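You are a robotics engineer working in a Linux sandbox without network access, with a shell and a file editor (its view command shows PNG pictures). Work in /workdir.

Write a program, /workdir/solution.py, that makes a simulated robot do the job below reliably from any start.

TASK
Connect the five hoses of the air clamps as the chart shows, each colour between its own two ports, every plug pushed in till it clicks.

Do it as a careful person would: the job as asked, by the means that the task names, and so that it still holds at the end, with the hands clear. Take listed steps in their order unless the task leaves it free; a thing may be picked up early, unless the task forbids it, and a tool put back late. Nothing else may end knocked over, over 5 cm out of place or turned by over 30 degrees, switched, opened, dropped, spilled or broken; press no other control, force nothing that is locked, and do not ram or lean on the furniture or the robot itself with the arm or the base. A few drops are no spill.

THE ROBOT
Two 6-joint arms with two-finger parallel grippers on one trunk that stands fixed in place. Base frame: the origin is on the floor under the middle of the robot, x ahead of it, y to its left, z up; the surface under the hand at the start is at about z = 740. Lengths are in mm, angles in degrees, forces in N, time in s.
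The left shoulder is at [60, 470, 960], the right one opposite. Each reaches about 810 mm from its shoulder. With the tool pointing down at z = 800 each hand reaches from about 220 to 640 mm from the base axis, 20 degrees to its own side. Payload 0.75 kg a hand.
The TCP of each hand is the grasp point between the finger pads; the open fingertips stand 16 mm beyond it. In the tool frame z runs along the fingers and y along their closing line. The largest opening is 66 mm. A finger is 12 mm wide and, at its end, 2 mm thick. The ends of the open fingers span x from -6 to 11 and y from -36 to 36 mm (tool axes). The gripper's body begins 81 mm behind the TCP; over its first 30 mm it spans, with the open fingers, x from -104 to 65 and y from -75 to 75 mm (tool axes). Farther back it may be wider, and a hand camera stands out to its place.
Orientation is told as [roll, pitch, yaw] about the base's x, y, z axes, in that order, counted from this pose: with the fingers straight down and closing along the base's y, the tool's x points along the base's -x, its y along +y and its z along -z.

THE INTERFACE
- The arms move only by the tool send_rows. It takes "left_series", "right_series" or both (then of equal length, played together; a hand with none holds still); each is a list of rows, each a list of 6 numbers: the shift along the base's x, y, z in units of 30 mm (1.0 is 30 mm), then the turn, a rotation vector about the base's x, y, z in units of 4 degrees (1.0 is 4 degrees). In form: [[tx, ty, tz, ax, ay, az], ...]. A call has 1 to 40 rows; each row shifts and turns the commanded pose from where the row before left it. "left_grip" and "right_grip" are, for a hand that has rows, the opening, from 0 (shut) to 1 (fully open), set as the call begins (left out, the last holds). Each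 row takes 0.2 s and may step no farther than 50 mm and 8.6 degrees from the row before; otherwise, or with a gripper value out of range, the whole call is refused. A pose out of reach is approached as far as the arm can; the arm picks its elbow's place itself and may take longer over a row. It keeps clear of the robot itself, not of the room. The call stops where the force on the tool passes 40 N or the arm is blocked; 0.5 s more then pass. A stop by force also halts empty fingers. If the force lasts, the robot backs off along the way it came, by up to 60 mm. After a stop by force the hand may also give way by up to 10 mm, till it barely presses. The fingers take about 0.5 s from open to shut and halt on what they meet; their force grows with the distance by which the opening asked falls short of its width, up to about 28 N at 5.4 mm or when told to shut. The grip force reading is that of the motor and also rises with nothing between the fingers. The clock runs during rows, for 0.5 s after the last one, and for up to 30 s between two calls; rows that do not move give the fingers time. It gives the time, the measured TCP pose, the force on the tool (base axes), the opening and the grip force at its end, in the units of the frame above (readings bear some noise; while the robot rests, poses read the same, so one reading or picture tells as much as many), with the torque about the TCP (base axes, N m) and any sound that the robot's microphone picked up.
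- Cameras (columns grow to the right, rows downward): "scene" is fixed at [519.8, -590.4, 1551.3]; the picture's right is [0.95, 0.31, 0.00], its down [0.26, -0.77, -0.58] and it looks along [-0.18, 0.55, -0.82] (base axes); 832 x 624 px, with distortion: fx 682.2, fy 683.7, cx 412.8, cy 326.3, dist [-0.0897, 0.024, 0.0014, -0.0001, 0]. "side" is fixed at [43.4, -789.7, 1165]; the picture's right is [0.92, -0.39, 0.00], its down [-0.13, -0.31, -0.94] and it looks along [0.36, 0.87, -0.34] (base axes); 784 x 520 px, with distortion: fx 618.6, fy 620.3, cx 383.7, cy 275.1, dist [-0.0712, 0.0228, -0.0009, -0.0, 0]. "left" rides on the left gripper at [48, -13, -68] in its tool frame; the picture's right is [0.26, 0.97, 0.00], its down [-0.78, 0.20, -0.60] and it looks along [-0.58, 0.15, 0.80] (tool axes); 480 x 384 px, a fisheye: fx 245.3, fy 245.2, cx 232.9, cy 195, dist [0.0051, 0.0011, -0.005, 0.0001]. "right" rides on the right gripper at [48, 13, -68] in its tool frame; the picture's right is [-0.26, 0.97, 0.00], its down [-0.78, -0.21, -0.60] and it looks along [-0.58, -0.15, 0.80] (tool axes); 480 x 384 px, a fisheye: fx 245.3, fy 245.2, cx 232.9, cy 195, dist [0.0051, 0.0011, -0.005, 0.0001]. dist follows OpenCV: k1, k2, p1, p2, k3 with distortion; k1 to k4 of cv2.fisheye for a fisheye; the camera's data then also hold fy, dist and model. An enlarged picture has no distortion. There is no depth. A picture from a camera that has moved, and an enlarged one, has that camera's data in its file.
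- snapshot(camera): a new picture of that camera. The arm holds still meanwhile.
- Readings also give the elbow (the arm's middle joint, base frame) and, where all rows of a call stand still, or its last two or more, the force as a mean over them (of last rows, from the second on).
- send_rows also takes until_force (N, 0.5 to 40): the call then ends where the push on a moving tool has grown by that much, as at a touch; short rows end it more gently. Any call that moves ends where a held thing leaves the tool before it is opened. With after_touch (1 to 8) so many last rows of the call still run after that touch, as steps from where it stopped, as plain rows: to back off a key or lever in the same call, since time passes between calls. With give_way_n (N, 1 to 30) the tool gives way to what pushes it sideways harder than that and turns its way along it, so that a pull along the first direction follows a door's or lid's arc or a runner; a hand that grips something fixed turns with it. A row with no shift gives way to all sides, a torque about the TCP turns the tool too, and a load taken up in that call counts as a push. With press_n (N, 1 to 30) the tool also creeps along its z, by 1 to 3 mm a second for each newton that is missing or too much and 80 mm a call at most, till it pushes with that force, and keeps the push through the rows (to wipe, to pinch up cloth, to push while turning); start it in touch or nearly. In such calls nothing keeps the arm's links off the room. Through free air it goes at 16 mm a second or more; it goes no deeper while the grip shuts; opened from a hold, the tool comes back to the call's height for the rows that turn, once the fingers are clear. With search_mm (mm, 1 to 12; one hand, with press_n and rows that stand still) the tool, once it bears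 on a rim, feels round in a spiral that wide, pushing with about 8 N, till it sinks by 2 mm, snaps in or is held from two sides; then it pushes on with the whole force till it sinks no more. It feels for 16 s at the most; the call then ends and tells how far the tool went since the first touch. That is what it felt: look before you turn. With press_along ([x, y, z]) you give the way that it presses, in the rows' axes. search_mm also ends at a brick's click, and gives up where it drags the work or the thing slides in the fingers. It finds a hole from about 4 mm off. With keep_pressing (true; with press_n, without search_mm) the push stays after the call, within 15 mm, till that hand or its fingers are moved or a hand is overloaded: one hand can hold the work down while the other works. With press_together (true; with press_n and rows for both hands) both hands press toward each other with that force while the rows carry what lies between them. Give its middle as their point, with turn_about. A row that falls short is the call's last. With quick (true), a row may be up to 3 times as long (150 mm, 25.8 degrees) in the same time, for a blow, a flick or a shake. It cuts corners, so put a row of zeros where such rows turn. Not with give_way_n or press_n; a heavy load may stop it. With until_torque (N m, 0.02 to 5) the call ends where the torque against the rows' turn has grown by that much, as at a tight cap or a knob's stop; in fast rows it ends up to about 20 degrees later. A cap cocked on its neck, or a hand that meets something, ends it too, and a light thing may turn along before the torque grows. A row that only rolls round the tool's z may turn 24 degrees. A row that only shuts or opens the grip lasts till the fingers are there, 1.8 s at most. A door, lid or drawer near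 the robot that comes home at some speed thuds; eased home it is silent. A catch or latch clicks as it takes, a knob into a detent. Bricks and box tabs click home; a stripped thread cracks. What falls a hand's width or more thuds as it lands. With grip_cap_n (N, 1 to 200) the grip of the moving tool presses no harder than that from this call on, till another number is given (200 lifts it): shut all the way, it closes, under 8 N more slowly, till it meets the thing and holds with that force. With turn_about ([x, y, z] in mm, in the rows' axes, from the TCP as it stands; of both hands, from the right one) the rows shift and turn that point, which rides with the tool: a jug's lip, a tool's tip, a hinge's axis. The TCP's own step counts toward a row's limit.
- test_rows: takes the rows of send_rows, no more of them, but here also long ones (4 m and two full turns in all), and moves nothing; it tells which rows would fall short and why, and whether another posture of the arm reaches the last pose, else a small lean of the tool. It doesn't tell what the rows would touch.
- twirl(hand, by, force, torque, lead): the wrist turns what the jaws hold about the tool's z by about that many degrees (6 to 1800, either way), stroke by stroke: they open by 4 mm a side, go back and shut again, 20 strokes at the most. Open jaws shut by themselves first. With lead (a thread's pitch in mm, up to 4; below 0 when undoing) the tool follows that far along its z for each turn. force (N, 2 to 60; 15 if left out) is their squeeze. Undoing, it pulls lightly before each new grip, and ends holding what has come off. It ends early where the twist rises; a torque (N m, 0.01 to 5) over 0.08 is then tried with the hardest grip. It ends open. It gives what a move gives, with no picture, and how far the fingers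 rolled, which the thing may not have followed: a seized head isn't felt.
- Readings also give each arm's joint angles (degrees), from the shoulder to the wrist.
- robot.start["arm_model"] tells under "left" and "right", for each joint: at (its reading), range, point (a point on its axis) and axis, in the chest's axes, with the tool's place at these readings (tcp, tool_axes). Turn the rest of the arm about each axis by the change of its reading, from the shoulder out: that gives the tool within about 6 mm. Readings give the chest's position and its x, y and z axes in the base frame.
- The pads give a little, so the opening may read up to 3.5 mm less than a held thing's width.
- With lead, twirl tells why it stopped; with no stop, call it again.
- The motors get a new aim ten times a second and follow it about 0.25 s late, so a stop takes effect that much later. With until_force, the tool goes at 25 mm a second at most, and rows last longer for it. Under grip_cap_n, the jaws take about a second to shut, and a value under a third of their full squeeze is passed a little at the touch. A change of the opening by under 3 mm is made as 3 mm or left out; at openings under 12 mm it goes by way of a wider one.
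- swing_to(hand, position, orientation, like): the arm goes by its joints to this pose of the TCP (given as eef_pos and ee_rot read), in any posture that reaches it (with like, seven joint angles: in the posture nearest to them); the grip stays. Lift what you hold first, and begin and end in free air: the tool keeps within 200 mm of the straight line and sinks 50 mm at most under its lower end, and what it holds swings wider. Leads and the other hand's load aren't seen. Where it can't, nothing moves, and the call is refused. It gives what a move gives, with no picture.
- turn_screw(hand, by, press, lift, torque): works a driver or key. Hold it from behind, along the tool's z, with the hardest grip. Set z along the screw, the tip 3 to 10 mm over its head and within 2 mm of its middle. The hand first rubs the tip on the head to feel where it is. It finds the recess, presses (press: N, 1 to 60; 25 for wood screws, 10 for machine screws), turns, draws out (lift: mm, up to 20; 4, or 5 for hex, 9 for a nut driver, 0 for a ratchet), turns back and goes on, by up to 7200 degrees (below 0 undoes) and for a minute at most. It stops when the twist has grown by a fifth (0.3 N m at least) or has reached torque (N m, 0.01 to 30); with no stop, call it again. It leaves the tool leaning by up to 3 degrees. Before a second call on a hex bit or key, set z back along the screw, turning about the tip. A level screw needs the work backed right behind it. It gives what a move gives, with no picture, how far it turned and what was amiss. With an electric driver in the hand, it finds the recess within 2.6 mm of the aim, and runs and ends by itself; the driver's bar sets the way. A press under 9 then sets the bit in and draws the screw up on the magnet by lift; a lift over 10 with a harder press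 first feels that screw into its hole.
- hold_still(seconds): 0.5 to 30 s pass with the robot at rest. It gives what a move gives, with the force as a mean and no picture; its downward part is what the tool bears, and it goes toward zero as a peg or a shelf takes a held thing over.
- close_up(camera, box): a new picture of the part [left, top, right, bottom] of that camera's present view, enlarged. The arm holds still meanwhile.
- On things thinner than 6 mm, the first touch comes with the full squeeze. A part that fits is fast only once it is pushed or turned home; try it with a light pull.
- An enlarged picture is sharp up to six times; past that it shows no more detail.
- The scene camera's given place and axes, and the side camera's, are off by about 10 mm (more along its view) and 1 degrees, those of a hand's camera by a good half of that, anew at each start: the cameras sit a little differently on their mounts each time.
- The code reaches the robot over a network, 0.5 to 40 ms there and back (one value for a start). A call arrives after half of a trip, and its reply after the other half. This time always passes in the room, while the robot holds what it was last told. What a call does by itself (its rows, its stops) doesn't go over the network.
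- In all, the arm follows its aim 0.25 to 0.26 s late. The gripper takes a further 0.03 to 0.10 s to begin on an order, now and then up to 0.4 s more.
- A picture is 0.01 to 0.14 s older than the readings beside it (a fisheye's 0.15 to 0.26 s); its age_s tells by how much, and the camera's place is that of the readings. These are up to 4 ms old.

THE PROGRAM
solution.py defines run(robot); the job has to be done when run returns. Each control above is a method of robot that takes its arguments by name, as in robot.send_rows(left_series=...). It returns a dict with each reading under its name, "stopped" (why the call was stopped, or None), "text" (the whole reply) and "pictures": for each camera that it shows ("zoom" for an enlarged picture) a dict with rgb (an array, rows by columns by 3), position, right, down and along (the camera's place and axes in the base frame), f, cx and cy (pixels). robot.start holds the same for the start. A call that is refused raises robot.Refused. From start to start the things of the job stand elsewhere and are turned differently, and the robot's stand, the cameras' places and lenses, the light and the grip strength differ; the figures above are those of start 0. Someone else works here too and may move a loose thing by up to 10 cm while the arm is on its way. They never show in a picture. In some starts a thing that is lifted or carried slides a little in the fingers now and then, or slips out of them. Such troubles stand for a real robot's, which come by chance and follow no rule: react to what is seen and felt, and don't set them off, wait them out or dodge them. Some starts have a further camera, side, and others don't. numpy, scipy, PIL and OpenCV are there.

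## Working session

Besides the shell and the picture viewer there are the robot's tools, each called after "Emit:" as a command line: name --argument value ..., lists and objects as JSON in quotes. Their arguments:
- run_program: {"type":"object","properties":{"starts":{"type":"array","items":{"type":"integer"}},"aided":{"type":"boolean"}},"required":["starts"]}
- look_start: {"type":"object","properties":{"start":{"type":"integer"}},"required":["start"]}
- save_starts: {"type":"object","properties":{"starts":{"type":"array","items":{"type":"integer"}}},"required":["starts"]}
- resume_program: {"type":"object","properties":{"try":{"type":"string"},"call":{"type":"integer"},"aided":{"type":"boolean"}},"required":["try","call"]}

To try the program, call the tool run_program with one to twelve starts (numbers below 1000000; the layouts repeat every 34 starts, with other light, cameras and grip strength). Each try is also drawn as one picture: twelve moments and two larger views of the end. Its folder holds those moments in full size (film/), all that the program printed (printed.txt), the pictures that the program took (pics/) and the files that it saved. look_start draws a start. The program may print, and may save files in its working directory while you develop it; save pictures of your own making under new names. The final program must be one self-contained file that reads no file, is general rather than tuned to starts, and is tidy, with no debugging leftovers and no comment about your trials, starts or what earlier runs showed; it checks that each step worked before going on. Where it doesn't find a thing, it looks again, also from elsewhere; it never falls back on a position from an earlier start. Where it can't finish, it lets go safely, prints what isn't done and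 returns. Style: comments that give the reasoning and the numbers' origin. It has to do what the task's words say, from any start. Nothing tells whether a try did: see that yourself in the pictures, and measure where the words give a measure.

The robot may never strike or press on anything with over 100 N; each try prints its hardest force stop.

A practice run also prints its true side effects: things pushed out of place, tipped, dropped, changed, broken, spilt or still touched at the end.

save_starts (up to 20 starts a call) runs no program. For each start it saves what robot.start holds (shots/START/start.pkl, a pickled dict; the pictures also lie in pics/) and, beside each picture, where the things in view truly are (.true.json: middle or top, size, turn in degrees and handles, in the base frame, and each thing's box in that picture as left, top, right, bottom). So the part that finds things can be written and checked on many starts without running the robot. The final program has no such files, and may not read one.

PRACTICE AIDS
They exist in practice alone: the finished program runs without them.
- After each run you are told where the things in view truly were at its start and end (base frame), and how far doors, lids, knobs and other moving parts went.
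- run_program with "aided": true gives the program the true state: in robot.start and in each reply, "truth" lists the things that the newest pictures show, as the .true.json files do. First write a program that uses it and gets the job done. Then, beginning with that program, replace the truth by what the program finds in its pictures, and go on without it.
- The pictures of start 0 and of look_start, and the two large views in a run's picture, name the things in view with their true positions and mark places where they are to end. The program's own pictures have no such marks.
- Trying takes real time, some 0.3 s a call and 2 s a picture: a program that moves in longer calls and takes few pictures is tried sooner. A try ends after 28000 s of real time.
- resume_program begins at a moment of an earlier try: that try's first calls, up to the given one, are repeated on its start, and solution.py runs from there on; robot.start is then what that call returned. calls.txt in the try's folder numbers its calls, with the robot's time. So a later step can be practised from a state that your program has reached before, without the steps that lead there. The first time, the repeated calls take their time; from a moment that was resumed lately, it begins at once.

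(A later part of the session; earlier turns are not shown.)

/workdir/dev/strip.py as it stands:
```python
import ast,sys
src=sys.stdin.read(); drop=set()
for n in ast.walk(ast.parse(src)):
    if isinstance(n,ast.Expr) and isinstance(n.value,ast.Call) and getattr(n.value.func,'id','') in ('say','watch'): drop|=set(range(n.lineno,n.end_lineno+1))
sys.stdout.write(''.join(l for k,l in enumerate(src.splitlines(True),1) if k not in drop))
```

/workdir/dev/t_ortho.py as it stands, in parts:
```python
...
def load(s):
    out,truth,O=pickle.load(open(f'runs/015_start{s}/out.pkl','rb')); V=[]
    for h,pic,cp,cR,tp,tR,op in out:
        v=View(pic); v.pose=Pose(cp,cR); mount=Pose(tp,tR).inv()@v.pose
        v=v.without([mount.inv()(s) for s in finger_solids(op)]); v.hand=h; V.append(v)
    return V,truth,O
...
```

Emit:
run_program --starts '[3407,3408,3414,3455,3430,3418,3420,3416,3405,3409,3412,3401]'

```text
start 3407: the program ran to its end; ended at 828 s after 565 calls; force stops 1, the hardest at 40 N; side effects: none; picture: runs/027_start3407/film.png
truly, at the start (base frame, mm): green air hose middle [303.0, -75.0, 744.0]; green hose plug middle [316.0, 160.0, 747.0], turned -54.0 degrees; green hose plug middle [290.0, -311.0, 747.0], turned 17.0 degrees; red air hose middle [350.0, 140.0, 744.0]; red hose plug middle [368.0, 375.0, 747.0], turned -41.0 degrees; red hose plug middle [331.0, -95.0, 747.0], turned -92.0 degrees; yellow air hose middle [369.0, -46.0, 744.0]; yellow hose plug middle [380.0, 190.0, 747.0], turned 150.0 degrees; yellow hose plug middle [358.0, -281.0, 747.0], turned 151.0 degrees; blue air hose middle [419.0, 137.0, 746.0]; blue hose plug middle [408.0, 372.0, 747.0], turned 55.0 degrees; blue hose plug middle [396.0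, -96.0, 748.0], turned -105.0 degrees; white air hose middle [422.0, 31.0, 744.0]; white hose plug middle [388.0, 265.0, 747.0], turned 56.0 degrees; white hose plug middle [458.0, -202.0, 747.0], turned 16.0 degrees; hose chart middle [693.0, 15.0, 963.0], turned -90.0 degrees
truly, at the end (base frame, mm): green air hose middle [373.0, -181.0, 764.0]; green hose plug middle [490.0, -77.0, 780.0], turned 89.0 degrees; green hose plug middle [490.0, -285.0, 780.0], turned 90.0 degrees; red air hose middle [379.0, 235.0, 767.0]; red hose plug middle [490.0, 365.0, 780.0], turned -88.0 degrees; red hose plug middle [490.0, 107.0, 780.0], turned -92.0 degrees; yellow air hose middle [371.0, -122.0, 760.0]; yellow hose plug middle [490.0, -31.0, 780.0], turned 85.0 degrees; yellow hose plug middle [489.0, -215.0, 780.0], turned 71.0 degrees; blue air hose middle [376.0, 178.0, 763.0]; blue hose plug middle [490.0, 295.0, 780.0], turned 85.0 degrees; blue hose plug middle [490.0, 61.0, 780.0], turned 174.0 degrees; white air hose middle [371.0, 109.0, 761.0]; white hose plug middle [490.0, 200.0, 780.0], turned -76.0 degrees; white hose plug middle [490.0, 15.0, 780.0], turned -89.0 degrees; wooden riser middle [335.0, -590.0, 746.0], turned -90.0 degrees
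All five hoses are connected.
maps 17 real 804

start 3408: the program ran to its end; ended at 856 s after 578 calls; force stops 3, the hardest at 40 N; side effects: none; picture: runs/027_start3408/film.png
truly, at the start (base frame, mm): green air hose middle [236.0, -228.0, 744.0]; green hose plug middle [239.0, 8.0, 747.0], turned -48.0 degrees; green hose plug middle [232.0, -464.0, 747.0], turned 20.0 degrees; red air hose middle [262.0, 0.0, 744.0]; red hose plug middle [243.0, 235.0, 747.0], turned -31.0 degrees; red hose plug middle [281.0, -235.0, 747.0], turned -84.0 degrees; yellow air hose middle [338.0, -87.0, 744.0]; yellow hose plug middle [346.0, 149.0, 747.0], turned 166.0 degrees; yellow hose plug middle [331.0, -323.0, 747.0], turned 130.0 degrees; blue air hose middle [408.0, 21.0, 744.0]; blue hose plug middle [429.0, 256.0, 747.0], turned 71.0 degrees; blue hose plug middle [386.0, -214.0, 747.0], turned 55.0 degrees; white air hose middle [409.0, -105.0, 747.0]; white hose plug middle [355.0, 121.0, 761.0], turned 25.0 degrees; white hose plug middle [401.0, -337.0, 747.0], turned 171.0 degrees; hose chart middle [643.0, -85.0, 963.0], turned -90.0 degrees
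truly, at the end (base frame, mm): green air hose middle [322.0, -279.0, 763.0]; green hose plug middle [439.0, -177.0, 780.0], turned 64.0 degrees; green hose plug middle [440.0, -385.0, 780.0], turned -90.0 degrees; red air hose middle [331.0, 136.0, 759.0]; red hose plug middle [440.0, 265.0, 780.0], turned -87.0 degrees; red hose plug middle [440.0, 7.0, 780.0], turned -92.0 degrees; yellow air hose middle [320.0, -222.0, 760.0]; yellow hose plug middle [440.0, -131.0, 780.0], turned -1.0 degrees; yellow hose plug middle [439.0, -315.0, 780.0], turned -91.0 degrees; blue air hose middle [327.0, 80.0, 765.0]; blue hose plug middle [439.0, 195.0, 780.0], turned -48.0 degrees; blue hose plug middle [440.0, -39.0, 780.0], turned 107.0 degrees; white air hose middle [320.0, 8.0, 763.0]; white hose plug middle [440.0, 100.0, 780.0], turned -90.0 degrees; white hose plug middle [439.0, -85.0, 780.0], turned -91.0 degrees; wooden riser middle [285.0, -690.0, 746.0], turned -90.0 degrees
Looking again: there is no room for the fingers at the blue plug.
Looking again: the fingers missed the blue hose.
All five hoses are connected.
maps 20 real 832

start 3414: the program ran to its end; ended at 756 s after 516 calls; force stops 0; side effects: none; picture: runs/027_start3414/film.png
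truly, at the start (base frame, mm): green air hose middle [323.0, 61.0, 744.0]; green hose plug middle [297.0, 296.0, 747.0], turned -41.0 degrees; green hose plug middle [348.0, -174.0, 747.0], turned 27.0 degrees; red air hose middle [414.0, 264.0, 744.0]; red hose plug middle [368.0, 494.0, 747.0], turned 13.0 degrees; red hose plug middle [490.0, 41.0, 747.0], turned 41.0 degrees; yellow air hose middle [405.0, -41.0, 744.0]; yellow hose plug middle [378.0, 194.0, 747.0], turned 41.0 degrees; yellow hose plug middle [435.0, -275.0, 747.0], turned 97.0 degrees; blue air hose middle [436.0, 184.0, 747.0]; blue hose plug middle [445.0, 420.0, 747.0], turned 179.0 degrees; blue hose plug middle [436.0, -52.0, 747.0], turned -1.0 degrees; white air hose middle [432.0, 72.0, 748.0]; white hose plug middle [500.0, 298.0, 747.0], turned -164.0 degrees; white hose plug middle [379.0, -158.0, 748.0], turned -99.0 degrees; hose chart middle [693.0, 65.0, 963.0], turned -90.0 degrees
truly, at the end (base frame, mm): green air hose middle [372.0, -130.0, 764.0]; green hose plug middle [490.0, -27.0, 780.0], turned -31.0 degrees; green hose plug middle [489.0, -235.0, 780.0], turned 90.0 degrees; red air hose middle [380.0, 286.0, 765.0]; red hose plug middle [490.0, 415.0, 780.0], turned -9.0 degrees; red hose plug middle [489.0, 157.0, 780.0], turned 133.0 degrees; yellow air hose middle [371.0, -73.0, 760.0]; yellow hose plug middle [489.0, 19.0, 780.0], turned 87.0 degrees; yellow hose plug middle [490.0, -165.0, 780.0], turned 111.0 degrees; blue air hose middle [376.0, 227.0, 769.0]; blue hose plug middle [489.0, 345.0, 780.0], turned 90.0 degrees; blue hose plug middle [490.0, 111.0, 780.0], turned 90.0 degrees; white air hose middle [371.0, 159.0, 760.0]; white hose plug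 middle [490.0, 250.0, 780.0], turned 87.0 degrees; white hose plug middle [490.0, 65.0, 780.0], turned -73.0 degrees; wooden riser middle [335.0, -540.0, 746.0], turned -90.0 degrees
All five hoses are connected.
maps 18 real 712

start 3455: the program ran to its end; ended at 838 s after 570 calls; force stops 0; side effects: none; picture: runs/027_start3455/film.png
truly, at the start (base frame, mm): green air hose middle [250.0, -253.0, 744.0]; green hose plug middle [251.0, -17.0, 747.0], turned 85.0 degrees; green hose plug middle [245.0, -489.0, 747.0], turned 62.0 degrees; red air hose middle [260.0, -27.0, 744.0]; red hose plug middle [240.0, 208.0, 747.0], turned 94.0 degrees; red hose plug middle [262.0, -263.0, 747.0], turned 39.0 degrees; yellow air hose middle [295.0, -100.0, 744.0]; yellow hose plug middle [273.0, 135.0, 747.0], turned 89.0 degrees; yellow hose plug middle [294.0, -335.0, 747.0], turned 50.0 degrees; blue air hose middle [345.0, 42.0, 744.0]; blue hose plug middle [329.0, 278.0, 747.0], turned 149.0 degrees; blue hose plug middle [356.0, -193.0, 747.0], turned 134.0 degrees; white air hose middle [410.0, -99.0, 744.0]; white hose plug middle [413.0, 137.0, 747.0], turned -47.0 degrees; white hose plug middle [408.0, -335.0, 747.0], turned 20.0 degrees; hose chart middle [643.0, -85.0, 963.0], turned -90.0 degrees
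truly, at the end (base frame, mm): green air hose middle [322.0, -279.0, 764.0]; green hose plug middle [439.0, -177.0, 780.0], turned -89.0 degrees; green hose plug middle [439.0, -385.0, 780.0], turned -90.0 degrees; red air hose middle [330.0, 138.0, 763.0]; red hose plug middle [440.0, 265.0, 780.0], turned -86.0 degrees; red hose plug middle [440.0, 7.0, 780.0], turned -92.0 degrees; yellow air hose middle [321.0, -223.0, 760.0]; yellow hose plug middle [439.0, -131.0, 780.0], turned -18.0 degrees; yellow hose plug middle [440.0, -315.0, 780.0], turned 94.0 degrees; blue air hose middle [326.0, 79.0, 762.0]; blue hose plug middle [439.0, 195.0, 780.0], turned 8.0 degrees; blue hose plug middle [440.0, -39.0, 780.0], turned -94.0 degrees; white air hose middle [320.0, 3.0, 761.0]; white hose plug middle [440.0, 100.0, 780.0], turned -89.0 degrees; white hose plug middle [439.0, -85.0, 780.0], turned -90.0 degrees; wooden riser middle [285.0, -690.0, 746.0], turned -90.0 degrees
Looking again: there is no room for the fingers at the blue plug.
All five hoses are connected.
maps 20 real 804

start 3430: the program ran to its end; ended at 836 s after 575 calls; force stops 0; side effects: none; picture: runs/027_start3430/film.png
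truly, at the start (base frame, mm): green air hose middle [319.0, -178.0, 744.0]; green hose plug middle [309.0, 58.0, 747.0], turned -45.0 degrees; green hose plug middle [328.0, -414.0, 747.0], turned 26.0 degrees; red air hose middle [349.0, 185.0, 744.0]; red hose plug middle [361.0, 421.0, 747.0], turned -38.0 degrees; red hose plug middle [337.0, -51.0, 747.0], turned -92.0 degrees; yellow air hose middle [403.0, -103.0, 744.0]; yellow hose plug middle [373.0, 131.0, 747.0], turned 30.0 degrees; yellow hose plug middle [441.0, -335.0, 747.0], turned 0.0 degrees; blue air hose middle [432.0, 163.0, 746.0]; blue hose plug middle [439.0, 398.0, 747.0], turned 178.0 degrees; blue hose plug middle [459.0, -70.0, 748.0], turned 12.0 degrees; white air hose middle [436.0, -26.0, 744.0]; white hose plug middle [449.0, 210.0, 747.0], turned 39.0 degrees; white hose plug middle [417.0, -261.0, 748.0], turned -97.0 degrees; hose chart middle [693.0, 15.0, 963.0], turned -90.0 degrees
truly, at the end (base frame, mm): green air hose middle [373.0, -181.0, 764.0]; green hose plug middle [490.0, -77.0, 780.0], turned -61.0 degrees; green hose plug middle [490.0, -285.0, 780.0], turned 88.0 degrees; red air hose middle [380.0, 236.0, 766.0]; red hose plug middle [490.0, 365.0, 780.0], turned 86.0 degrees; red hose plug middle [490.0, 107.0, 780.0], turned 128.0 degrees; yellow air hose middle [369.0, -123.0, 761.0]; yellow hose plug middle [489.0, -31.0, 780.0], turned -90.0 degrees; yellow hose plug middle [489.0, -215.0, 780.0], turned -90.0 degrees; blue air hose middle [376.0, 179.0, 763.0]; blue hose plug middle [490.0, 295.0, 780.0], turned 90.0 degrees; blue hose plug middle [489.0, 61.0, 780.0], turned 91.0 degrees; white air hose middle [372.0, 102.0, 759.0]; white hose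 plug middle [490.0, 200.0, 780.0], turned 89.0 degrees; white hose plug middle [489.0, 15.0, 779.0], turned -93.0 degrees; wooden riser middle [335.0, -590.0, 746.0], turned -90.0 degrees
All five hoses are connected.
maps 21 real 838

start 3418: the program ran to its end; ended at 776 s after 526 calls; force stops 4, the hardest at 40 N; side effects: none; picture: runs/027_start3418/film.png
truly, at the start (base frame, mm): green air hose middle [382.0, -130.0, 744.0]; green hose plug middle [343.0, 103.0, 747.0], turned 110.0 degrees; green hose plug middle [424.0, -362.0, 747.0], turned 143.0 degrees; red air hose middle [430.0, 222.0, 744.0]; red hose plug middle [453.0, 457.0, 747.0], turned -16.0 degrees; red hose plug middle [408.0, -13.0, 747.0], turned 2.0 degrees; yellow air hose middle [518.0, -43.0, 744.0]; yellow hose plug middle [538.0, 192.0, 747.0], turned 150.0 degrees; yellow hose plug middle [497.0, -278.0, 747.0], turned 148.0 degrees; blue air hose middle [427.0, 14.0, 744.0]; blue hose plug middle [447.0, 249.0, 747.0], turned 47.0 degrees; blue hose plug middle [416.0, -221.0, 747.0], turned 112.0 degrees; white air hose middle [475.0, -37.0, 744.0]; white hose plug middle [494.0, 199.0, 747.0], turned -51.0 degrees; white hose plug middle [455.0, -272.0, 747.0], turned 16.0 degrees; hose chart middle [743.0, 15.0, 963.0], turned -90.0 degrees
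truly, at the end (base frame, mm): green air hose middle [423.0, -181.0, 764.0]; green hose plug middle [540.0, -77.0, 780.0], turned 72.0 degrees; green hose plug middle [540.0, -285.0, 780.0], turned -85.0 degrees; red air hose middle [430.0, 236.0, 766.0]; red hose plug middle [540.0, 365.0, 780.0], turned 88.0 degrees; red hose plug middle [540.0, 107.0, 780.0], turned 133.0 degrees; yellow air hose middle [420.0, -123.0, 760.0]; yellow hose plug middle [538.0, -31.0, 780.0], turned 85.0 degrees; yellow hose plug middle [539.0, -215.0, 780.0], turned -104.0 degrees; blue air hose middle [426.0, 178.0, 763.0]; blue hose plug middle [539.0, 295.0, 780.0], turned -52.0 degrees; blue hose plug middle [540.0, 61.0, 780.0], turned 102.0 degrees; white air hose middle [421.0, 105.0, 759.0]; white hose plug middle [540.0, 200.0, 780.0], turned 89.0 degrees; white hose plug middle [540.0, 15.0, 780.0], turned -91.0 degrees; wooden riser middle [385.0, -590.0, 746.0], turned -90.0 degrees
Looking again: there is no room for the fingers at the red plug.
All five hoses are connected.
maps 19 real 740

start 3420: the program ran to its end; ended at 844 s after 585 calls; force stops 1, the hardest at 40 N; side effects: none; picture: runs/027_start3420/film.png
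truly, at the start (base frame, mm): green air hose middle [300.0, -169.0, 744.0]; green hose plug middle [286.0, 66.0, 747.0], turned 77.0 degrees; green hose plug middle [314.0, -405.0, 747.0], turned 85.0 degrees; red air hose middle [336.0, 63.0, 746.0]; red hose plug middle [370.0, 296.0, 748.0], turned -7.0 degrees; red hose plug middle [269.0, -162.0, 748.0], turned 159.0 degrees; yellow air hose middle [423.0, -153.0, 744.0]; yellow hose plug middle [457.0, 78.0, 747.0], turned -3.0 degrees; yellow hose plug middle [427.0, -388.0, 747.0], turned 152.0 degrees; blue air hose middle [372.0, 5.0, 744.0]; blue hose plug middle [418.0, 236.0, 747.0], turned 12.0 degrees; blue hose plug middle [318.0, -224.0, 747.0], turned -3.0 degrees; white air hose middle [480.0, 41.0, 744.0]; white hose plug middle [475.0, 277.0, 747.0], turned 35.0 degrees; white hose plug middle [485.0, -195.0, 747.0], turned 62.0 degrees; hose chart middle [693.0, -35.0, 963.0], turned -89.0 degrees
truly, at the end (base frame, mm): green air hose middle [372.0, -231.0, 767.0]; green hose plug middle [490.0, -127.0, 780.0], turned -90.0 degrees; green hose plug middle [490.0, -335.0, 780.0], turned -91.0 degrees; red air hose middle [378.0, 185.0, 768.0]; red hose plug middle [490.0, 315.0, 780.0], turned -90.0 degrees; red hose plug middle [488.0, 57.0, 780.0], turned -89.0 degrees; yellow air hose middle [371.0, -172.0, 760.0]; yellow hose plug middle [490.0, -81.0, 780.0], turned 50.0 degrees; yellow hose plug middle [490.0, -265.0, 780.0], turned -98.0 degrees; blue air hose middle [375.0, 127.0, 763.0]; blue hose plug middle [489.0, 245.0, 780.0], turned -28.0 degrees; blue hose plug middle [489.0, 11.0, 780.0], turned -89.0 degrees; white air hose middle [371.0, 56.0, 760.0]; white hose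 plug middle [490.0, 151.0, 780.0], turned 88.0 degrees; white hose plug middle [490.0, -35.0, 780.0], turned 71.0 degrees; wooden riser middle [335.0, -640.0, 746.0], turned -90.0 degrees
All five hoses are connected.
maps 19 real 833

start 3416: the program ran to its end; ended at 791 s after 537 calls; force stops 3, the hardest at 40 N; side effects: none; picture: runs/027_start3416/film.png
truly, at the start (base frame, mm): green air hose middle [282.0, -26.0, 744.0]; green hose plug middle [286.0, 210.0, 747.0], turned -48.0 degrees; green hose plug middle [278.0, -262.0, 747.0], turned 20.0 degrees; red air hose middle [395.0, 175.0, 744.0]; red hose plug middle [438.0, 407.0, 747.0], turned 32.0 degrees; red hose plug middle [353.0, -58.0, 747.0], turned 96.0 degrees; yellow air hose middle [404.0, -103.0, 745.0]; yellow hose plug middle [355.0, 127.0, 748.0], turned -75.0 degrees; yellow hose plug middle [430.0, -337.0, 747.0], turned 138.0 degrees; blue air hose middle [387.0, -17.0, 748.0]; blue hose plug middle [389.0, 214.0, 748.0], turned -171.0 degrees; blue hose plug middle [312.0, -234.0, 747.0], turned -33.0 degrees; white air hose middle [478.0, -94.0, 744.0]; white hose plug middle [473.0, 142.0, 747.0], turned -46.0 degrees; white hose plug middle [483.0, -330.0, 747.0], turned 22.0 degrees; hose chart middle [693.0, -35.0, 963.0], turned -90.0 degrees
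truly, at the end (base frame, mm): green air hose middle [372.0, -230.0, 765.0]; green hose plug middle [490.0, -127.0, 780.0], turned 139.0 degrees; green hose plug middle [489.0, -335.0, 781.0], turned 82.0 degrees; red air hose middle [380.0, 188.0, 764.0]; red hose plug middle [490.0, 315.0, 780.0], turned 87.0 degrees; red hose plug middle [490.0, 57.0, 780.0], turned 120.0 degrees; yellow air hose middle [371.0, -173.0, 760.0]; yellow hose plug middle [490.0, -81.0, 780.0], turned 28.0 degrees; yellow hose plug middle [490.0, -265.0, 780.0], turned 93.0 degrees; blue air hose middle [377.0, 128.0, 764.0]; blue hose plug middle [489.0, 245.0, 779.0], turned 91.0 degrees; blue hose plug middle [490.0, 11.0, 780.0], turned 90.0 degrees; white air hose middle [372.0, 48.0, 762.0]; white hose plug middle [490.0, 150.0, 780.0], turned 90.0 degrees; white hose plug middle [490.0, -35.0, 780.0], turned 91.0 degrees; wooden riser middle [335.0, -640.0, 746.0], turned -90.0 degrees
Looking again: there is no room for the fingers at the red plug.
All five hoses are connected.
maps 19 real 818

start 3405: the program ran to its end; ended at 839 s after 566 calls; force stops 0; side effects: none; picture: runs/027_start3405/film.png
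truly, at the start (base frame, mm): green air hose middle [253.0, -100.0, 744.0]; green hose plug middle [256.0, 136.0, 747.0], turned -140.0 degrees; green hose plug middle [251.0, -336.0, 747.0], turned -17.0 degrees; red air hose middle [288.0, 116.0, 745.0]; red hose plug middle [281.0, 351.0, 747.0], turned 3.0 degrees; red hose plug middle [264.0, -118.0, 748.0], turned 171.0 degrees; yellow air hose middle [309.0, -26.0, 744.0]; yellow hose plug middle [331.0, 209.0, 747.0], turned 70.0 degrees; yellow hose plug middle [286.0, -261.0, 747.0], turned 107.0 degrees; blue air hose middle [359.0, 87.0, 744.0]; blue hose plug middle [364.0, 323.0, 747.0], turned -50.0 degrees; blue hose plug middle [353.0, -148.0, 747.0], turned -33.0 degrees; white air hose middle [425.0, -21.0, 744.0]; white hose plug middle [441.0, 214.0, 747.0], turned -51.0 degrees; white hose plug middle [409.0, -256.0, 747.0], turned 17.0 degrees; hose chart middle [643.0, -35.0, 963.0], turned -90.0 degrees
truly, at the end (base frame, mm): green air hose middle [322.0, -230.0, 764.0]; green hose plug middle [439.0, -127.0, 780.0], turned 90.0 degrees; green hose plug middle [439.0, -335.0, 780.0], turned 91.0 degrees; red air hose middle [329.0, 186.0, 767.0]; red hose plug middle [440.0, 315.0, 780.0], turned -90.0 degrees; red hose plug middle [440.0, 57.0, 780.0], turned -91.0 degrees; yellow air hose middle [320.0, -172.0, 760.0]; yellow hose plug middle [439.0, -81.0, 780.0], turned -62.0 degrees; yellow hose plug middle [439.0, -265.0, 780.0], turned -90.0 degrees; blue air hose middle [326.0, 129.0, 763.0]; blue hose plug middle [440.0, 245.0, 780.0], turned 87.0 degrees; blue hose plug middle [439.0, 11.0, 780.0], turned -97.0 degrees; white air hose middle [321.0, 58.0, 760.0]; white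 hose plug middle [440.0, 150.0, 779.0], turned -52.0 degrees; white hose plug middle [440.0, -35.0, 780.0], turned -91.0 degrees; wooden riser middle [285.0, -640.0, 746.0], turned -90.0 degrees
Looking again: there is no room for the fingers at the white plug.
All five hoses are connected.
maps 20 real 785

start 3409: the program ran to its end; ended at 839 s after 566 calls; force stops 0; side effects: none; picture: runs/027_start3409/film.png
truly, at the start (base frame, mm): green air hose middle [299.0, -177.0, 744.0]; green hose plug middle [289.0, 59.0, 747.0], turned -49.0 degrees; green hose plug middle [308.0, -413.0, 747.0], turned 23.0 degrees; red air hose middle [336.0, -6.0, 744.0]; red hose plug middle [352.0, 230.0, 747.0], turned -40.0 degrees; red hose plug middle [320.0, -241.0, 747.0], turned -3.0 degrees; yellow air hose middle [463.0, -110.0, 746.0]; yellow hose plug middle [506.0, 122.0, 747.0], turned 170.0 degrees; yellow hose plug middle [431.0, -344.0, 747.0], turned -8.0 degrees; blue air hose middle [464.0, 123.0, 744.0]; blue hose plug middle [468.0, 358.0, 747.0], turned 7.0 degrees; blue hose plug middle [478.0, -112.0, 747.0], turned 44.0 degrees; white air hose middle [426.0, -10.0, 746.0]; white hose plug middle [494.0, 216.0, 748.0], turned -16.0 degrees; white hose plug middle [342.0, -230.0, 747.0], turned 159.0 degrees
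truly, at the end (base frame, mm): green air hose middle [373.0, -231.0, 764.0]; green hose plug middle [490.0, -127.0, 780.0], turned -28.0 degrees; green hose plug middle [490.0, -335.0, 780.0], turned 84.0 degrees; red air hose middle [380.0, 186.0, 765.0]; red hose plug middle [490.0, 315.0, 780.0], turned 87.0 degrees; red hose plug middle [490.0, 57.0, 780.0], turned 164.0 degrees; yellow air hose middle [371.0, -172.0, 760.0]; yellow hose plug middle [490.0, -81.0, 780.0], turned 4.0 degrees; yellow hose plug middle [489.0, -265.0, 780.0], turned 151.0 degrees; blue air hose middle [376.0, 126.0, 764.0]; blue hose plug middle [490.0, 245.0, 780.0], turned -89.0 degrees; blue hose plug middle [490.0, 10.0, 780.0], turned -88.0 degrees; white air hose middle [370.0, 55.0, 761.0]; white hose plug middle [490.0, 150.0, 780.0], turned -89.0 degrees; white hose plug middle [489.0, -36.0, 780.0], turned -88.0 degrees; wooden riser middle [335.0, -640.0, 746.0], turned -90.0 degrees
Looking again: the fingers missed the yellow hose.
All five hoses are connected.
maps 20 real 850

start 3412: the program ran to its end; ended at 882 s after 610 calls; force stops 2, the hardest at 40 N; side effects: none; picture: runs/027_start3412/film.png
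truly, at the start (base frame, mm): green air hose middle [321.0, -64.0, 744.0]; green hose plug middle [296.0, 171.0, 747.0], turned -41.0 degrees; green hose plug middle [345.0, -298.0, 747.0], turned 27.0 degrees; red air hose middle [336.0, 14.0, 744.0]; red hose plug middle [319.0, 249.0, 747.0], turned -31.0 degrees; red hose plug middle [354.0, -222.0, 747.0], turned -85.0 degrees; yellow air hose middle [390.0, -157.0, 744.0]; yellow hose plug middle [365.0, 78.0, 747.0], turned 143.0 degrees; yellow hose plug middle [433.0, -388.0, 747.0], turned -176.0 degrees; blue air hose middle [414.0, 45.0, 744.0]; blue hose plug middle [404.0, 280.0, 747.0], turned 88.0 degrees; blue hose plug middle [453.0, -187.0, 747.0], turned 150.0 degrees; white air hose middle [458.0, -33.0, 744.0]; white hose plug middle [463.0, 202.0, 747.0], turned 53.0 degrees; white hose plug middle [491.0, -265.0, 747.0], turned 130.0 degrees; hose chart middle [693.0, -35.0, 963.0], turned -90.0 degrees
truly, at the end (base frame, mm): green air hose middle [372.0, -230.0, 764.0]; green hose plug middle [490.0, -127.0, 780.0], turned -46.0 degrees; green hose plug middle [489.0, -335.0, 781.0], turned 76.0 degrees; red air hose middle [380.0, 186.0, 767.0]; red hose plug middle [490.0, 315.0, 780.0], turned 88.0 degrees; red hose plug middle [490.0, 57.0, 780.0], turned 90.0 degrees; yellow air hose middle [371.0, -173.0, 760.0]; yellow hose plug middle [490.0, -81.0, 780.0], turned 10.0 degrees; yellow hose plug middle [490.0, -265.0, 780.0], turned 95.0 degrees; blue air hose middle [376.0, 128.0, 763.0]; blue hose plug middle [490.0, 245.0, 780.0], turned -34.0 degrees; blue hose plug middle [489.0, 11.0, 780.0], turned -94.0 degrees; white air hose middle [371.0, 60.0, 760.0]; white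 hose plug middle [490.0, 150.0, 780.0], turned 33.0 degrees; white hose plug middle [490.0, -35.0, 780.0], turned -92.0 degrees; wooden riser middle [335.0, -640.0, 746.0], turned -90.0 degrees
Looking again: there is no room for the fingers at the blue plug.
Looking again: there is no room for the fingers at the white plug.
All five hoses are connected.
maps 21 real 830

start 3401: the program ran to its end; ended at 753 s after 522 calls; force stops 2, the hardest at 40 N; side effects: none; picture: runs/027_start3401/film.png
truly, at the start (base frame, mm): green air hose middle [352.0, -187.0, 744.0]; green hose plug middle [328.0, 48.0, 747.0], turned -41.0 degrees; green hose plug middle [375.0, -422.0, 747.0], turned 26.0 degrees; red air hose middle [368.0, -33.0, 744.0]; red hose plug middle [343.0, 202.0, 747.0], turned -30.0 degrees; red hose plug middle [392.0, -268.0, 747.0], turned -83.0 degrees; yellow air hose middle [438.0, -173.0, 744.0]; yellow hose plug middle [432.0, 63.0, 747.0], turned 157.0 degrees; yellow hose plug middle [444.0, -409.0, 747.0], turned 155.0 degrees; blue air hose middle [459.0, -73.0, 744.0]; blue hose plug middle [441.0, 162.0, 747.0], turned -44.0 degrees; blue hose plug middle [477.0, -308.0, 747.0], turned -28.0 degrees; white air hose middle [518.0, -41.0, 744.0]; white hose plug middle [501.0, 195.0, 747.0], turned -43.0 degrees; white hose plug middle [535.0, -276.0, 747.0], turned 25.0 degrees; hose chart middle [743.0, -85.0, 963.0], turned -90.0 degrees
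truly, at the end (base frame, mm): green air hose middle [423.0, -280.0, 764.0]; green hose plug middle [540.0, -177.0, 780.0], turned -92.0 degrees; green hose plug middle [540.0, -385.0, 780.0], turned 91.0 degrees; red air hose middle [430.0, 135.0, 765.0]; red hose plug middle [540.0, 265.0, 780.0], turned 56.0 degrees; red hose plug middle [540.0, 7.0, 780.0], turned 92.0 degrees; yellow air hose middle [421.0, -223.0, 760.0]; yellow hose plug middle [540.0, -131.0, 780.0], turned -18.0 degrees; yellow hose plug middle [539.0, -315.0, 780.0], turned -100.0 degrees; blue air hose middle [425.0, 78.0, 762.0]; blue hose plug middle [540.0, 195.0, 780.0], turned -30.0 degrees; blue hose plug middle [539.0, -39.0, 780.0], turned -91.0 degrees; white air hose middle [422.0, 5.0, 761.0]; white hose plug middle [540.0, 100.0, 780.0], turned 89.0 degrees; white hose plug middle [540.0, -85.0, 780.0], turned 89.0 degrees; wooden riser middle [385.0, -690.0, 746.0], turned -90.0 degrees
All five hoses are connected.
maps 17 real 707
```

Emit:
save_starts --starts '[5000,5001,5002,5003,5004,5005,5006,5007,5008,5009,5010,5011,5012,5013,5014,5015,5016,5017,5018,5019]'

```text
shots/5000: start.pkl, pics/000_scene.true.json, pics/000_right.true.json, pics/000_left.true.json, pics/000_side.true.json
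shots/5001: start.pkl, pics/000_scene.true.json, pics/000_right.true.json, pics/000_left.true.json, pics/000_side.true.json
shots/5002: start.pkl, pics/000_scene.true.json, pics/000_right.true.json, pics/000_left.true.json, pics/000_side.true.json
shots/5003: start.pkl, pics/000_scene.true.json, pics/000_right.true.json, pics/000_left.true.json, pics/000_side.true.json
shots/5004: start.pkl, pics/000_scene.true.json, pics/000_right.true.json, pics/000_left.true.json, pics/000_side.true.json
shots/5005: start.pkl, pics/000_scene.true.json, pics/000_right.true.json, pics/000_left.true.json, pics/000_side.true.json
shots/5006: start.pkl, pics/000_scene.true.json, pics/000_right.true.json, pics/000_left.true.json, pics/000_side.true.json
shots/5007: start.pkl, pics/000_scene.true.json, pics/000_right.true.json, pics/000_left.true.json, pics/000_side.true.json
shots/5008: start.pkl, pics/000_scene.true.json, pics/000_right.true.json, pics/000_left.true.json, pics/000_side.true.json
shots/5009: start.pkl, pics/000_scene.true.json, pics/000_right.true.json, pics/000_left.true.json, pics/000_side.true.json
shots/5010: start.pkl, pics/000_scene.true.json, pics/000_right.true.json, pics/000_left.true.json, pics/000_side.true.json
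shots/5011: start.pkl, pics/000_scene.true.json, pics/000_right.true.json, pics/000_left.true.json, pics/000_side.true.json
shots/5012: start.pkl, pics/000_scene.true.json, pics/000_right.true.json, pics/000_left.true.json, pics/000_side.true.json
shots/5013: start.pkl, pics/000_scene.true.json, pics/000_right.true.json, pics/000_left.true.json, pics/000_side.true.json
shots/5014: start.pkl, pics/000_scene.true.json, pics/000_right.true.json, pics/000_left.true.json, pics/000_side.true.json
shots/5015: start.pkl, pics/000_scene.true.json, pics/000_right.true.json, pics/000_left.true.json, pics/000_side.true.json
shots/5016: start.pkl, pics/000_scene.true.json, pics/000_right.true.json, pics/000_left.true.json, pics/000_side.true.json
shots/5017: start.pkl, pics/000_scene.true.json, pics/000_right.true.json, pics/000_left.true.json, pics/000_side.true.json
shots/5018: start.pkl, pics/000_scene.true.json, pics/000_right.true.json, pics/000_left.true.json, pics/000_side.true.json
shots/5019: start.pkl, pics/000_scene.true.json, pics/000_right.true.json, pics/000_left.true.json, pics/000_side.true.json
```

```bash
cd /workdir && ls shots/1 shots/1/pics | tr '\n' ' '; python - <<'E'
import json,glob
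t=json.load(open(glob.glob('/workdir/shots/1/pics/*left.true.json')[0])); print(type(t)); x=(t if isinstance(t,list) else t['things']); print(x[0]); print(x[1])
E
```

```text
shots/1: pics start.pkl  shots/1/pics: 000_left.json 000_left.png 000_left.true.json 000_right.json 000_right.png 000_right.true.json 000_scene.json 000_scene.png 000_scene.true.json 000_side.json 000_side.png 000_side.true.json <class 'dict'>
{'name': 'green air hose', 'centre': [352.0, -187.0, 744.0], 'corners': [[331.0, 22.0, 747.0], [372.0, -396.0, 747.0], [372.0, -396.0, 747.0], [331.0, 22.0, 747.0]], 'top_z': 748.0, 'box': [-36, -13, 183, 111]}
{'name': 'green hose plug', 'centre': [328.0, 48.0, 747.0], 'size': [15.0, 17.0, 56.0], 'yaw': -41.0, 'tilt': 90, 'foot_top_z': [740.0, 755.0], 'box': [173, 42, 220, 63]}
```

```bash
cd /workdir && cat mk.sh && wc -l src/* solution.py && ls runs | tail -15
```

```text
#!/bin/bash
# dev build: mk.sh dev/xN.py ; final build (logging stripped): mk.sh
cd /workdir
if [ -n "$1" ]; then cat src/*.py dev/proxy.py "$@" > solution.py; else cat src/*.py | python dev/strip.py > solution.py; fi
python -c "import ast;ast.parse(open('solution.py').read())"
   135 src/a_geom.py
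   167 src/b_vision.py
   117 src/c_shapes.py
   248 src/d_arm.py
    77 src/e_calibrate.py
    62 src/f_plug.py
    42 src/g_room.py
   168 src/h_table.py
   197 src/i_handle.py
   191 src/j_hands.py
   216 src/k_job.py
  1685 solution.py
  3305 total
026_start3415
026_start3421
026_start3431
027_start3401
027_start3405
027_start3407
027_start3408
027_start3409
027_start3412
027_start3414
027_start3416
027_start3418
027_start3420
027_start3430
027_start3455
```

```bash
cd /workdir && cat src/a_geom.py src/b_vision.py
```

```text
import copy
import itertools

import cv2
import numpy as np
from scipy.spatial.transform import Rotation

# ---------------------------------------------------------------- geometry

def unit(v):
    return v / np.linalg.norm(v, axis=-1, keepdims=True)


def turn(vector):
    """Rotation matrix of a rotation vector in degrees."""
    return cv2.Rodrigues(np.radians(np.asarray(vector, float)))[0]


def turn_vector(matrix):
    return Rotation.from_matrix(matrix).as_rotvec(degrees=True)


def rot_x(a):
    c, s = np.cos(np.radians(a)), np.sin(np.radians(a))
    return np.array([[1, 0, 0], [0, c, -s], [0, s, c]])


def rot_y(a):
    c, s = np.cos(np.radians(a)), np.sin(np.radians(a))
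    return np.array([[c, 0, s], [0, 1, 0], [-s, 0, c]])


def rot_z(a):
    c, s = np.cos(np.radians(a)), np.sin(np.radians(a))
    return np.array([[c, -s, 0], [s, c, 0], [0, 0, 1]])


def wrap(angle):
    return (angle + 180) % 360 - 180


def ramp(value, low, high):
    return np.clip((value - low) / (high - low), 0, 1)


def nearest_rotation(matrix):
    u, _, v = np.linalg.svd(matrix)
    return u @ v


class Pose:
    """A rigid placement: origin p and axes R (as columns)."""

    def __init__(self, p=(0, 0, 0), R=np.eye(3)):
        self.p, self.R = np.array(p, float), np.array(R, float)

    def __matmul__(self, other):
        return Pose(self.p + self.R @ other.p, self.R @ other.R)

    def __call__(self, points):
        return np.asarray(points, float) @ self.R.T + self.p

    def inv(self):
        return Pose(-self.R.T @ self.p, self.R.T)

    def shifted(self, by):
        return Pose(self.p + by, self.R)

    def nudged(self, by):
        """Shifted by by[:3] and turned by by[3:] about its own origin, in the outer axes."""
        return Pose(self.p + by[:3], turn(by[3:]) @ self.R)

    def minus(self, other):
        return np.r_[self.p - other.p, turn_vector(self.R @ other.R.T)]


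def jacobian(function, x, step=1e-2):
    y = function(x)
    return y, np.stack([(function(x + d) - y) / step for d in np.eye(len(x)) * step], -1)


# -------------------------------------------------------------- kinematics

DOWN = np.diag([-1.0, 1, -1])     # tool axes at orientation [0, 0, 0]
SIDE = {"left": 1, "right": -1}
# Link lengths, and the upper arm's built-in bend, as the points of arm_model give them.
UPPER_ARM, FOREARM, HAND, BEND = 305.94, 300.0, 199.7, 11.31


class Chain:
    """One arm: waist, shoulder, elbow, and a wrist whose three axes meet. Angles as read."""

    def __init__(self, hand, start):
        model = start["arm_model"][hand]
        self.sign = -SIDE[hand]
        self.shoulder = np.add(model["point"][1], start["chest position"])
        self.limits = np.delete(np.array(model["range"]), 2, 0)

    def frames(self, q):
        """Elbow, wrist and the axes of the waist, forearm, rolled forearm and tool."""
        waist = rot_z(self.sign * q[0])
        forearm = waist @ rot_y(q[1] + q[2])
        rolled = forearm @ rot_z(self.sign * q[3])
        elbow = self.shoulder + UPPER_ARM * waist @ rot_y(q[1] + BEND)[:, 2]
        wrist = elbow + FOREARM * forearm[:, 2]
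        return elbow, wrist, waist, forearm, rolled, rolled @ rot_y(q[4]) @ rot_z(self.sign * q[5])

    def pose(self, q):
        _, wrist, _, _, _, tool = self.frames(q)
        return Pose(wrist + HAND * tool[:, 2], tool)

    def stretch(self, pose):
        return np.linalg.norm(pose.p - HAND * pose.R[:, 2] - self.shoulder)

    def joints(self, pose):
        """Elbow-up angles for a pose; one that is too far gives the outstretched arm."""
        w = pose.p - HAND * pose.R[:, 2] - self.shoulder
        d = np.clip(np.linalg.norm(w), 50, UPPER_ARM + FOREARM - 1e-3)
        azimuth = np.degrees(np.arctan2(w[1], w[0]))
        slope = np.degrees(np.arctan2(np.hypot(w[0], w[1]), w[2]))
        upper = slope - np.degrees(np.arccos((UPPER_ARM**2 + d * d - FOREARM**2) / (2 * UPPER_ARM * d)))
        fore = slope + np.degrees(np.arccos((FOREARM**2 + d * d - UPPER_ARM**2) / (2 * FOREARM * d)))
        m = (rot_z(azimuth) @ rot_y(fore)).T @ pose.R
        roll, bend, spin = np.degrees([np.arctan2(m[1, 2], m[0, 2]), np.arccos(np.clip(m[2, 2], -1, 1)),
                                       np.arctan2(m[2, 1], -m[2, 0])])
        return np.array([self.sign * azimuth, upper - BEND, fore - upper + BEND,
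                         self.sign * roll, bend, self.sign * spin])

    def leverage(self, q):
        """How the weight's torque on each joint varies with the posture (about 1 at its largest)."""
        _, _, waist, forearm, rolled, tool = self.frames(q)
        hand = np.cross(tool[:, 2], [0, 0, -1])
        fore = np.sin(np.radians(q[1] + q[2])) + 0.3 * hand @ waist[:, 1]
        return np.array([0, 0.5 * np.sin(np.radians(q[1] + BEND)) + 0.3 * fore, fore,
                         self.sign * hand @ forearm[:, 2], hand @ rolled[:, 1], 0])


# ------------------------------------------------- pictures and edge models

class View:
    """A picture with its lens. Points and rays are in the camera's axes (right, down, along)."""

    def __init__(self, picture):
        self.rgb = picture["rgb"]
        self.f = np.array([picture["f"], picture.get("fy", picture["f"])])
        self.centre = np.array([picture["cx"], picture["cy"]])
        self.fisheye = np.array(picture["dist"]) if picture.get("model") == "fisheye" else None
        self.stated = Pose(picture["position"], nearest_rotation(
            np.stack([picture["right"], picture["down"], picture["along"]], 1)))
        self.size = np.array(self.rgb.shape[1::-1])
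        # The 10 keeps the grain of dark parts from counting as contrast.
        self.smooth = cv2.GaussianBlur(self.rgb.astype(np.float32), (0, 0), 0.7) + 10
        self.open = np.zeros(self.rgb.shape[:2], np.uint8)
        self.open[2:-3, 2:-3] = 1
        if self.fisheye is not None:      # the lens's circle ends at about 62 degrees
            rows, columns = np.indices(self.open.shape)
            self.open &= np.hypot(columns - self.centre[0], rows - self.centre[1]) < 1.04 * self.f[0]

    def project(self, points):
        xy, z = points[..., :2], points[..., 2:]
        if self.fisheye is None:
            return xy / np.maximum(z, 1e-3) * self.f + self.centre
        r = np.linalg.norm(xy, axis=-1, keepdims=True) + 1e-9
        a = np.minimum(np.arctan2(r, z), 1.5)
        k = self.fisheye
        a2 = a * a
        return xy / r * a * (1 + a2 * (k[0] + a2 * (k[1] + a2 * (k[2] + a2 * k[3])))) * self.f + self.centre

    def rays(self, pixels):
        xy = (np.asarray(pixels, float) - self.centre) / self.f
        if self.fisheye is None:
            return unit(np.concatenate([xy, np.ones_like(xy[..., :1])], -1))
        r = np.linalg.norm(xy, axis=-1, keepdims=True) + 1e-9
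        a, k = r, self.fisheye
        for _ in range(5):
            a2 = a * a
            a = r / (1 + a2 * (k[0] + a2 * (k[1] + a2 * (k[2] + a2 * k[3]))))
        return np.concatenate([xy / r * np.sin(a), np.cos(a)], -1)

    def shows(self, pixels):
        at = np.clip(pixels + 0.5, 0, self.size - 1).astype(int)
        return self.open[at[..., 1], at[..., 0]] > 0

    def sees(self, points):
        return self.shows(self.project(points)) & (points[..., 2] > 0)

    def without(self, solids, rim=3):
        """The same view with convex solids (each given by points on it) blanked out, and `rim` px around them."""
        other = copy.copy(self)
        other.open = self.open.copy()
        for points in solids:
            hull = cv2.convexHull(np.clip(self.project(points[points[:, 2] > 2]), -4000, 4000).astype(np.int32))
            cv2.fillConvexPoly(other.open, hull, 0)
            cv2.polylines(other.open, [hull], True, 0, 2 * rim)
        return other


def sample(image, pixels):
    """Bilinear values of an image at pixels of any shape."""
    flat = pixels.reshape(-1, 2).astype(np.float32)
    count = len(flat)
    grid = np.concatenate([flat, np.zeros((-count % 512, 2), np.float32)]).reshape(-1, 512, 2)
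    values = cv2.remap(image, grid, None, cv2.INTER_LINEAR, borderMode=cv2.BORDER_REPLICATE)
    return values.reshape((-1,) + image.shape[2:])[:count].reshape(pixels.shape[:-1] + image.shape[2:])


class Edges:
    """Points on a thing's edges. Each has a tangent, a way across the edge, and the colour mix
    (weights on log r, g, b) that rises that way; a mix of zeros stands for any change."""

    def __init__(self, points=(), tangents=(), across=(), mix=(), tag=()):
        self.points = np.reshape(points, (-1, 3)).astype(float)
        self.tangents, self.across, self.mix = (
            np.broadcast_to(np.reshape(a, (-1, 3)), self.points.shape).astype(float) for a in (tangents, across, mix))
        self.tag = np.broadcast_to(tag, len(self.points))

    @staticmethod
    def line(a, b, across, mix, count, tag=0):
        a, b = np.array(a, float), np.array(b, float)
        return Edges(a + np.outer((np.arange(count) + 0.5) / count, b - a), unit(b - a), across, mix, tag)

    @staticmethod
    def join(parts):
        return Edges(*(np.concatenate([getattr(e, name) for e in parts])
                       for name in ("points", "tangents", "across", "mix", "tag")))

    def __getitem__(self, keep):
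        return Edges(self.points[keep], self.tangents[keep], self.across[keep], self.mix[keep], self.tag[keep])

    def __len__(self):
        return len(self.points)

    def drawn(self, view, pose):
        """Pixels, and the unit normals in the picture, of the thing at this pose in the camera's frame."""
        at = view.project(pose(self.points))
        along = unit(view.project(pose(self.points + 0.2 * self.tangents)) - at + 1e-9)
        normal = np.stack([-along[:, 1], along[:, 0]], 1)
        way = ((view.project(pose(self.points + 0.2 * self.across)) - at) * normal).sum(1)
        return at, normal * np.where(way < 0, -1, 1)[:, None]


def mixed(change, mix):
    """A relative change of r, g and b (points, ..., 3) as the rise of each point's colour mix."""
    rise = np.einsum("n...c,nc->n...", change, mix)
    free = ~mix.any(1)
    rise[free] = np.linalg.norm(change[free], axis=-1) / 1.5
    return rise


def placement_scores(view, edges, pose, shifts, gap=1.0, full=0.25):
    """For each shift (camera's axes) of the thing from `pose`, the mean rise across its edges,
    each capped at `full`: 1 is a perfect match. A wider gap (px) forgives a coarser grid."""
    image = np.log(cv2.GaussianBlur(view.smooth, (0, 0), 0.6 * gap))
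    step = gap * edges.drawn(view, pose)[1][:, None]
    at = view.project(pose(edges.points)[:, None] + shifts)
    rise = mixed(sample(image, at + step) - sample(image, at - step), edges.mix)
    return (np.clip(rise / full, -0.5, 1) * view.shows(at)).mean(0)


def lattice(*axes):
    return np.stack(np.meshgrid(*axes, indexing="ij"), -1).reshape(-1, len(axes))


class Fit:
    """Result of fit_edges: the values x, their information from the picture alone, and which edges were met."""


def fit_edges(view, edges_at, pose_at, x, prior, prior_information, radii, floor=0.06):
    """Fits values x so that the edges_at(x), placed at pose_at(x), lie on the picture's edges.
    Each round seeks along the normals within a smaller radius (px)."""
    x = np.array(x, float)
    result = Fit()
    for radius in radii:
        edges = edges_at(x)
        result.x, result.edges, result.met = x, edges, np.zeros(len(edges), bool)
        result.information = np.zeros((len(x), len(x)))
        if not len(edges):
            break
        at, normal = edges.drawn(view, pose_at(x))
        steps = np.arange(-radius - 0.5, radius + 1, 0.5)
        line = at[:, None] + steps[None, :, None] * normal[:, None]
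        ahead, behind = sample(view.smooth, line + normal[:, None]), sample(view.smooth, line - normal[:, None])
        # Dividing by one level for the whole line frees the rise from the exposure without shifting its peak.
        rise = mixed((ahead - behind) * 2 / (ahead + behind).mean(1, keepdims=True), edges.mix) * view.shows(line)
        low, mid, high = rise[:, :-2], rise[:, 1:-1], rise[:, 2:]
        peaks = (mid >= low) & (mid > high) & (mid > floor)
        merit = peaks * np.minimum(mid, 6 * floor) * np.exp(-0.5 * (steps[1:-1] / (0.8 * radius)) ** 2)
        pick = (np.arange(len(edges)), merit.argmax(1))
        bend = np.minimum(low[pick] - 2 * mid[pick] + high[pick], -1e-6)
        offset = steps[1:-1][pick[1]] + 0.25 * np.clip((low[pick] - high[pick]) / bend, -1, 1)
        seen = at + offset[:, None] * normal
        trust = (merit[pick] > 0) * np.minimum(mid[pick] / (2.5 * floor), 1)
        scale = max(0.35 * radius, 0.6)
        for _ in range(3):
            miss, slope = jacobian(lambda v: ((view.project(pose_at(v)(edges.points)) - seen) * normal).sum(1), x)
            weight = trust / (1 + (miss / scale) ** 2) ** 2 / scale**2
            result.information = slope.T @ (weight[:, None] * slope)
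            x = x - np.linalg.solve(result.information + prior_information,
                                    slope.T @ (weight * miss) + prior_information @ (x - prior))
        result.x, result.miss, result.seen = x, miss, seen
        result.met = (trust > 0) & (np.abs(miss) < 1.5 * scale)
    return result
```

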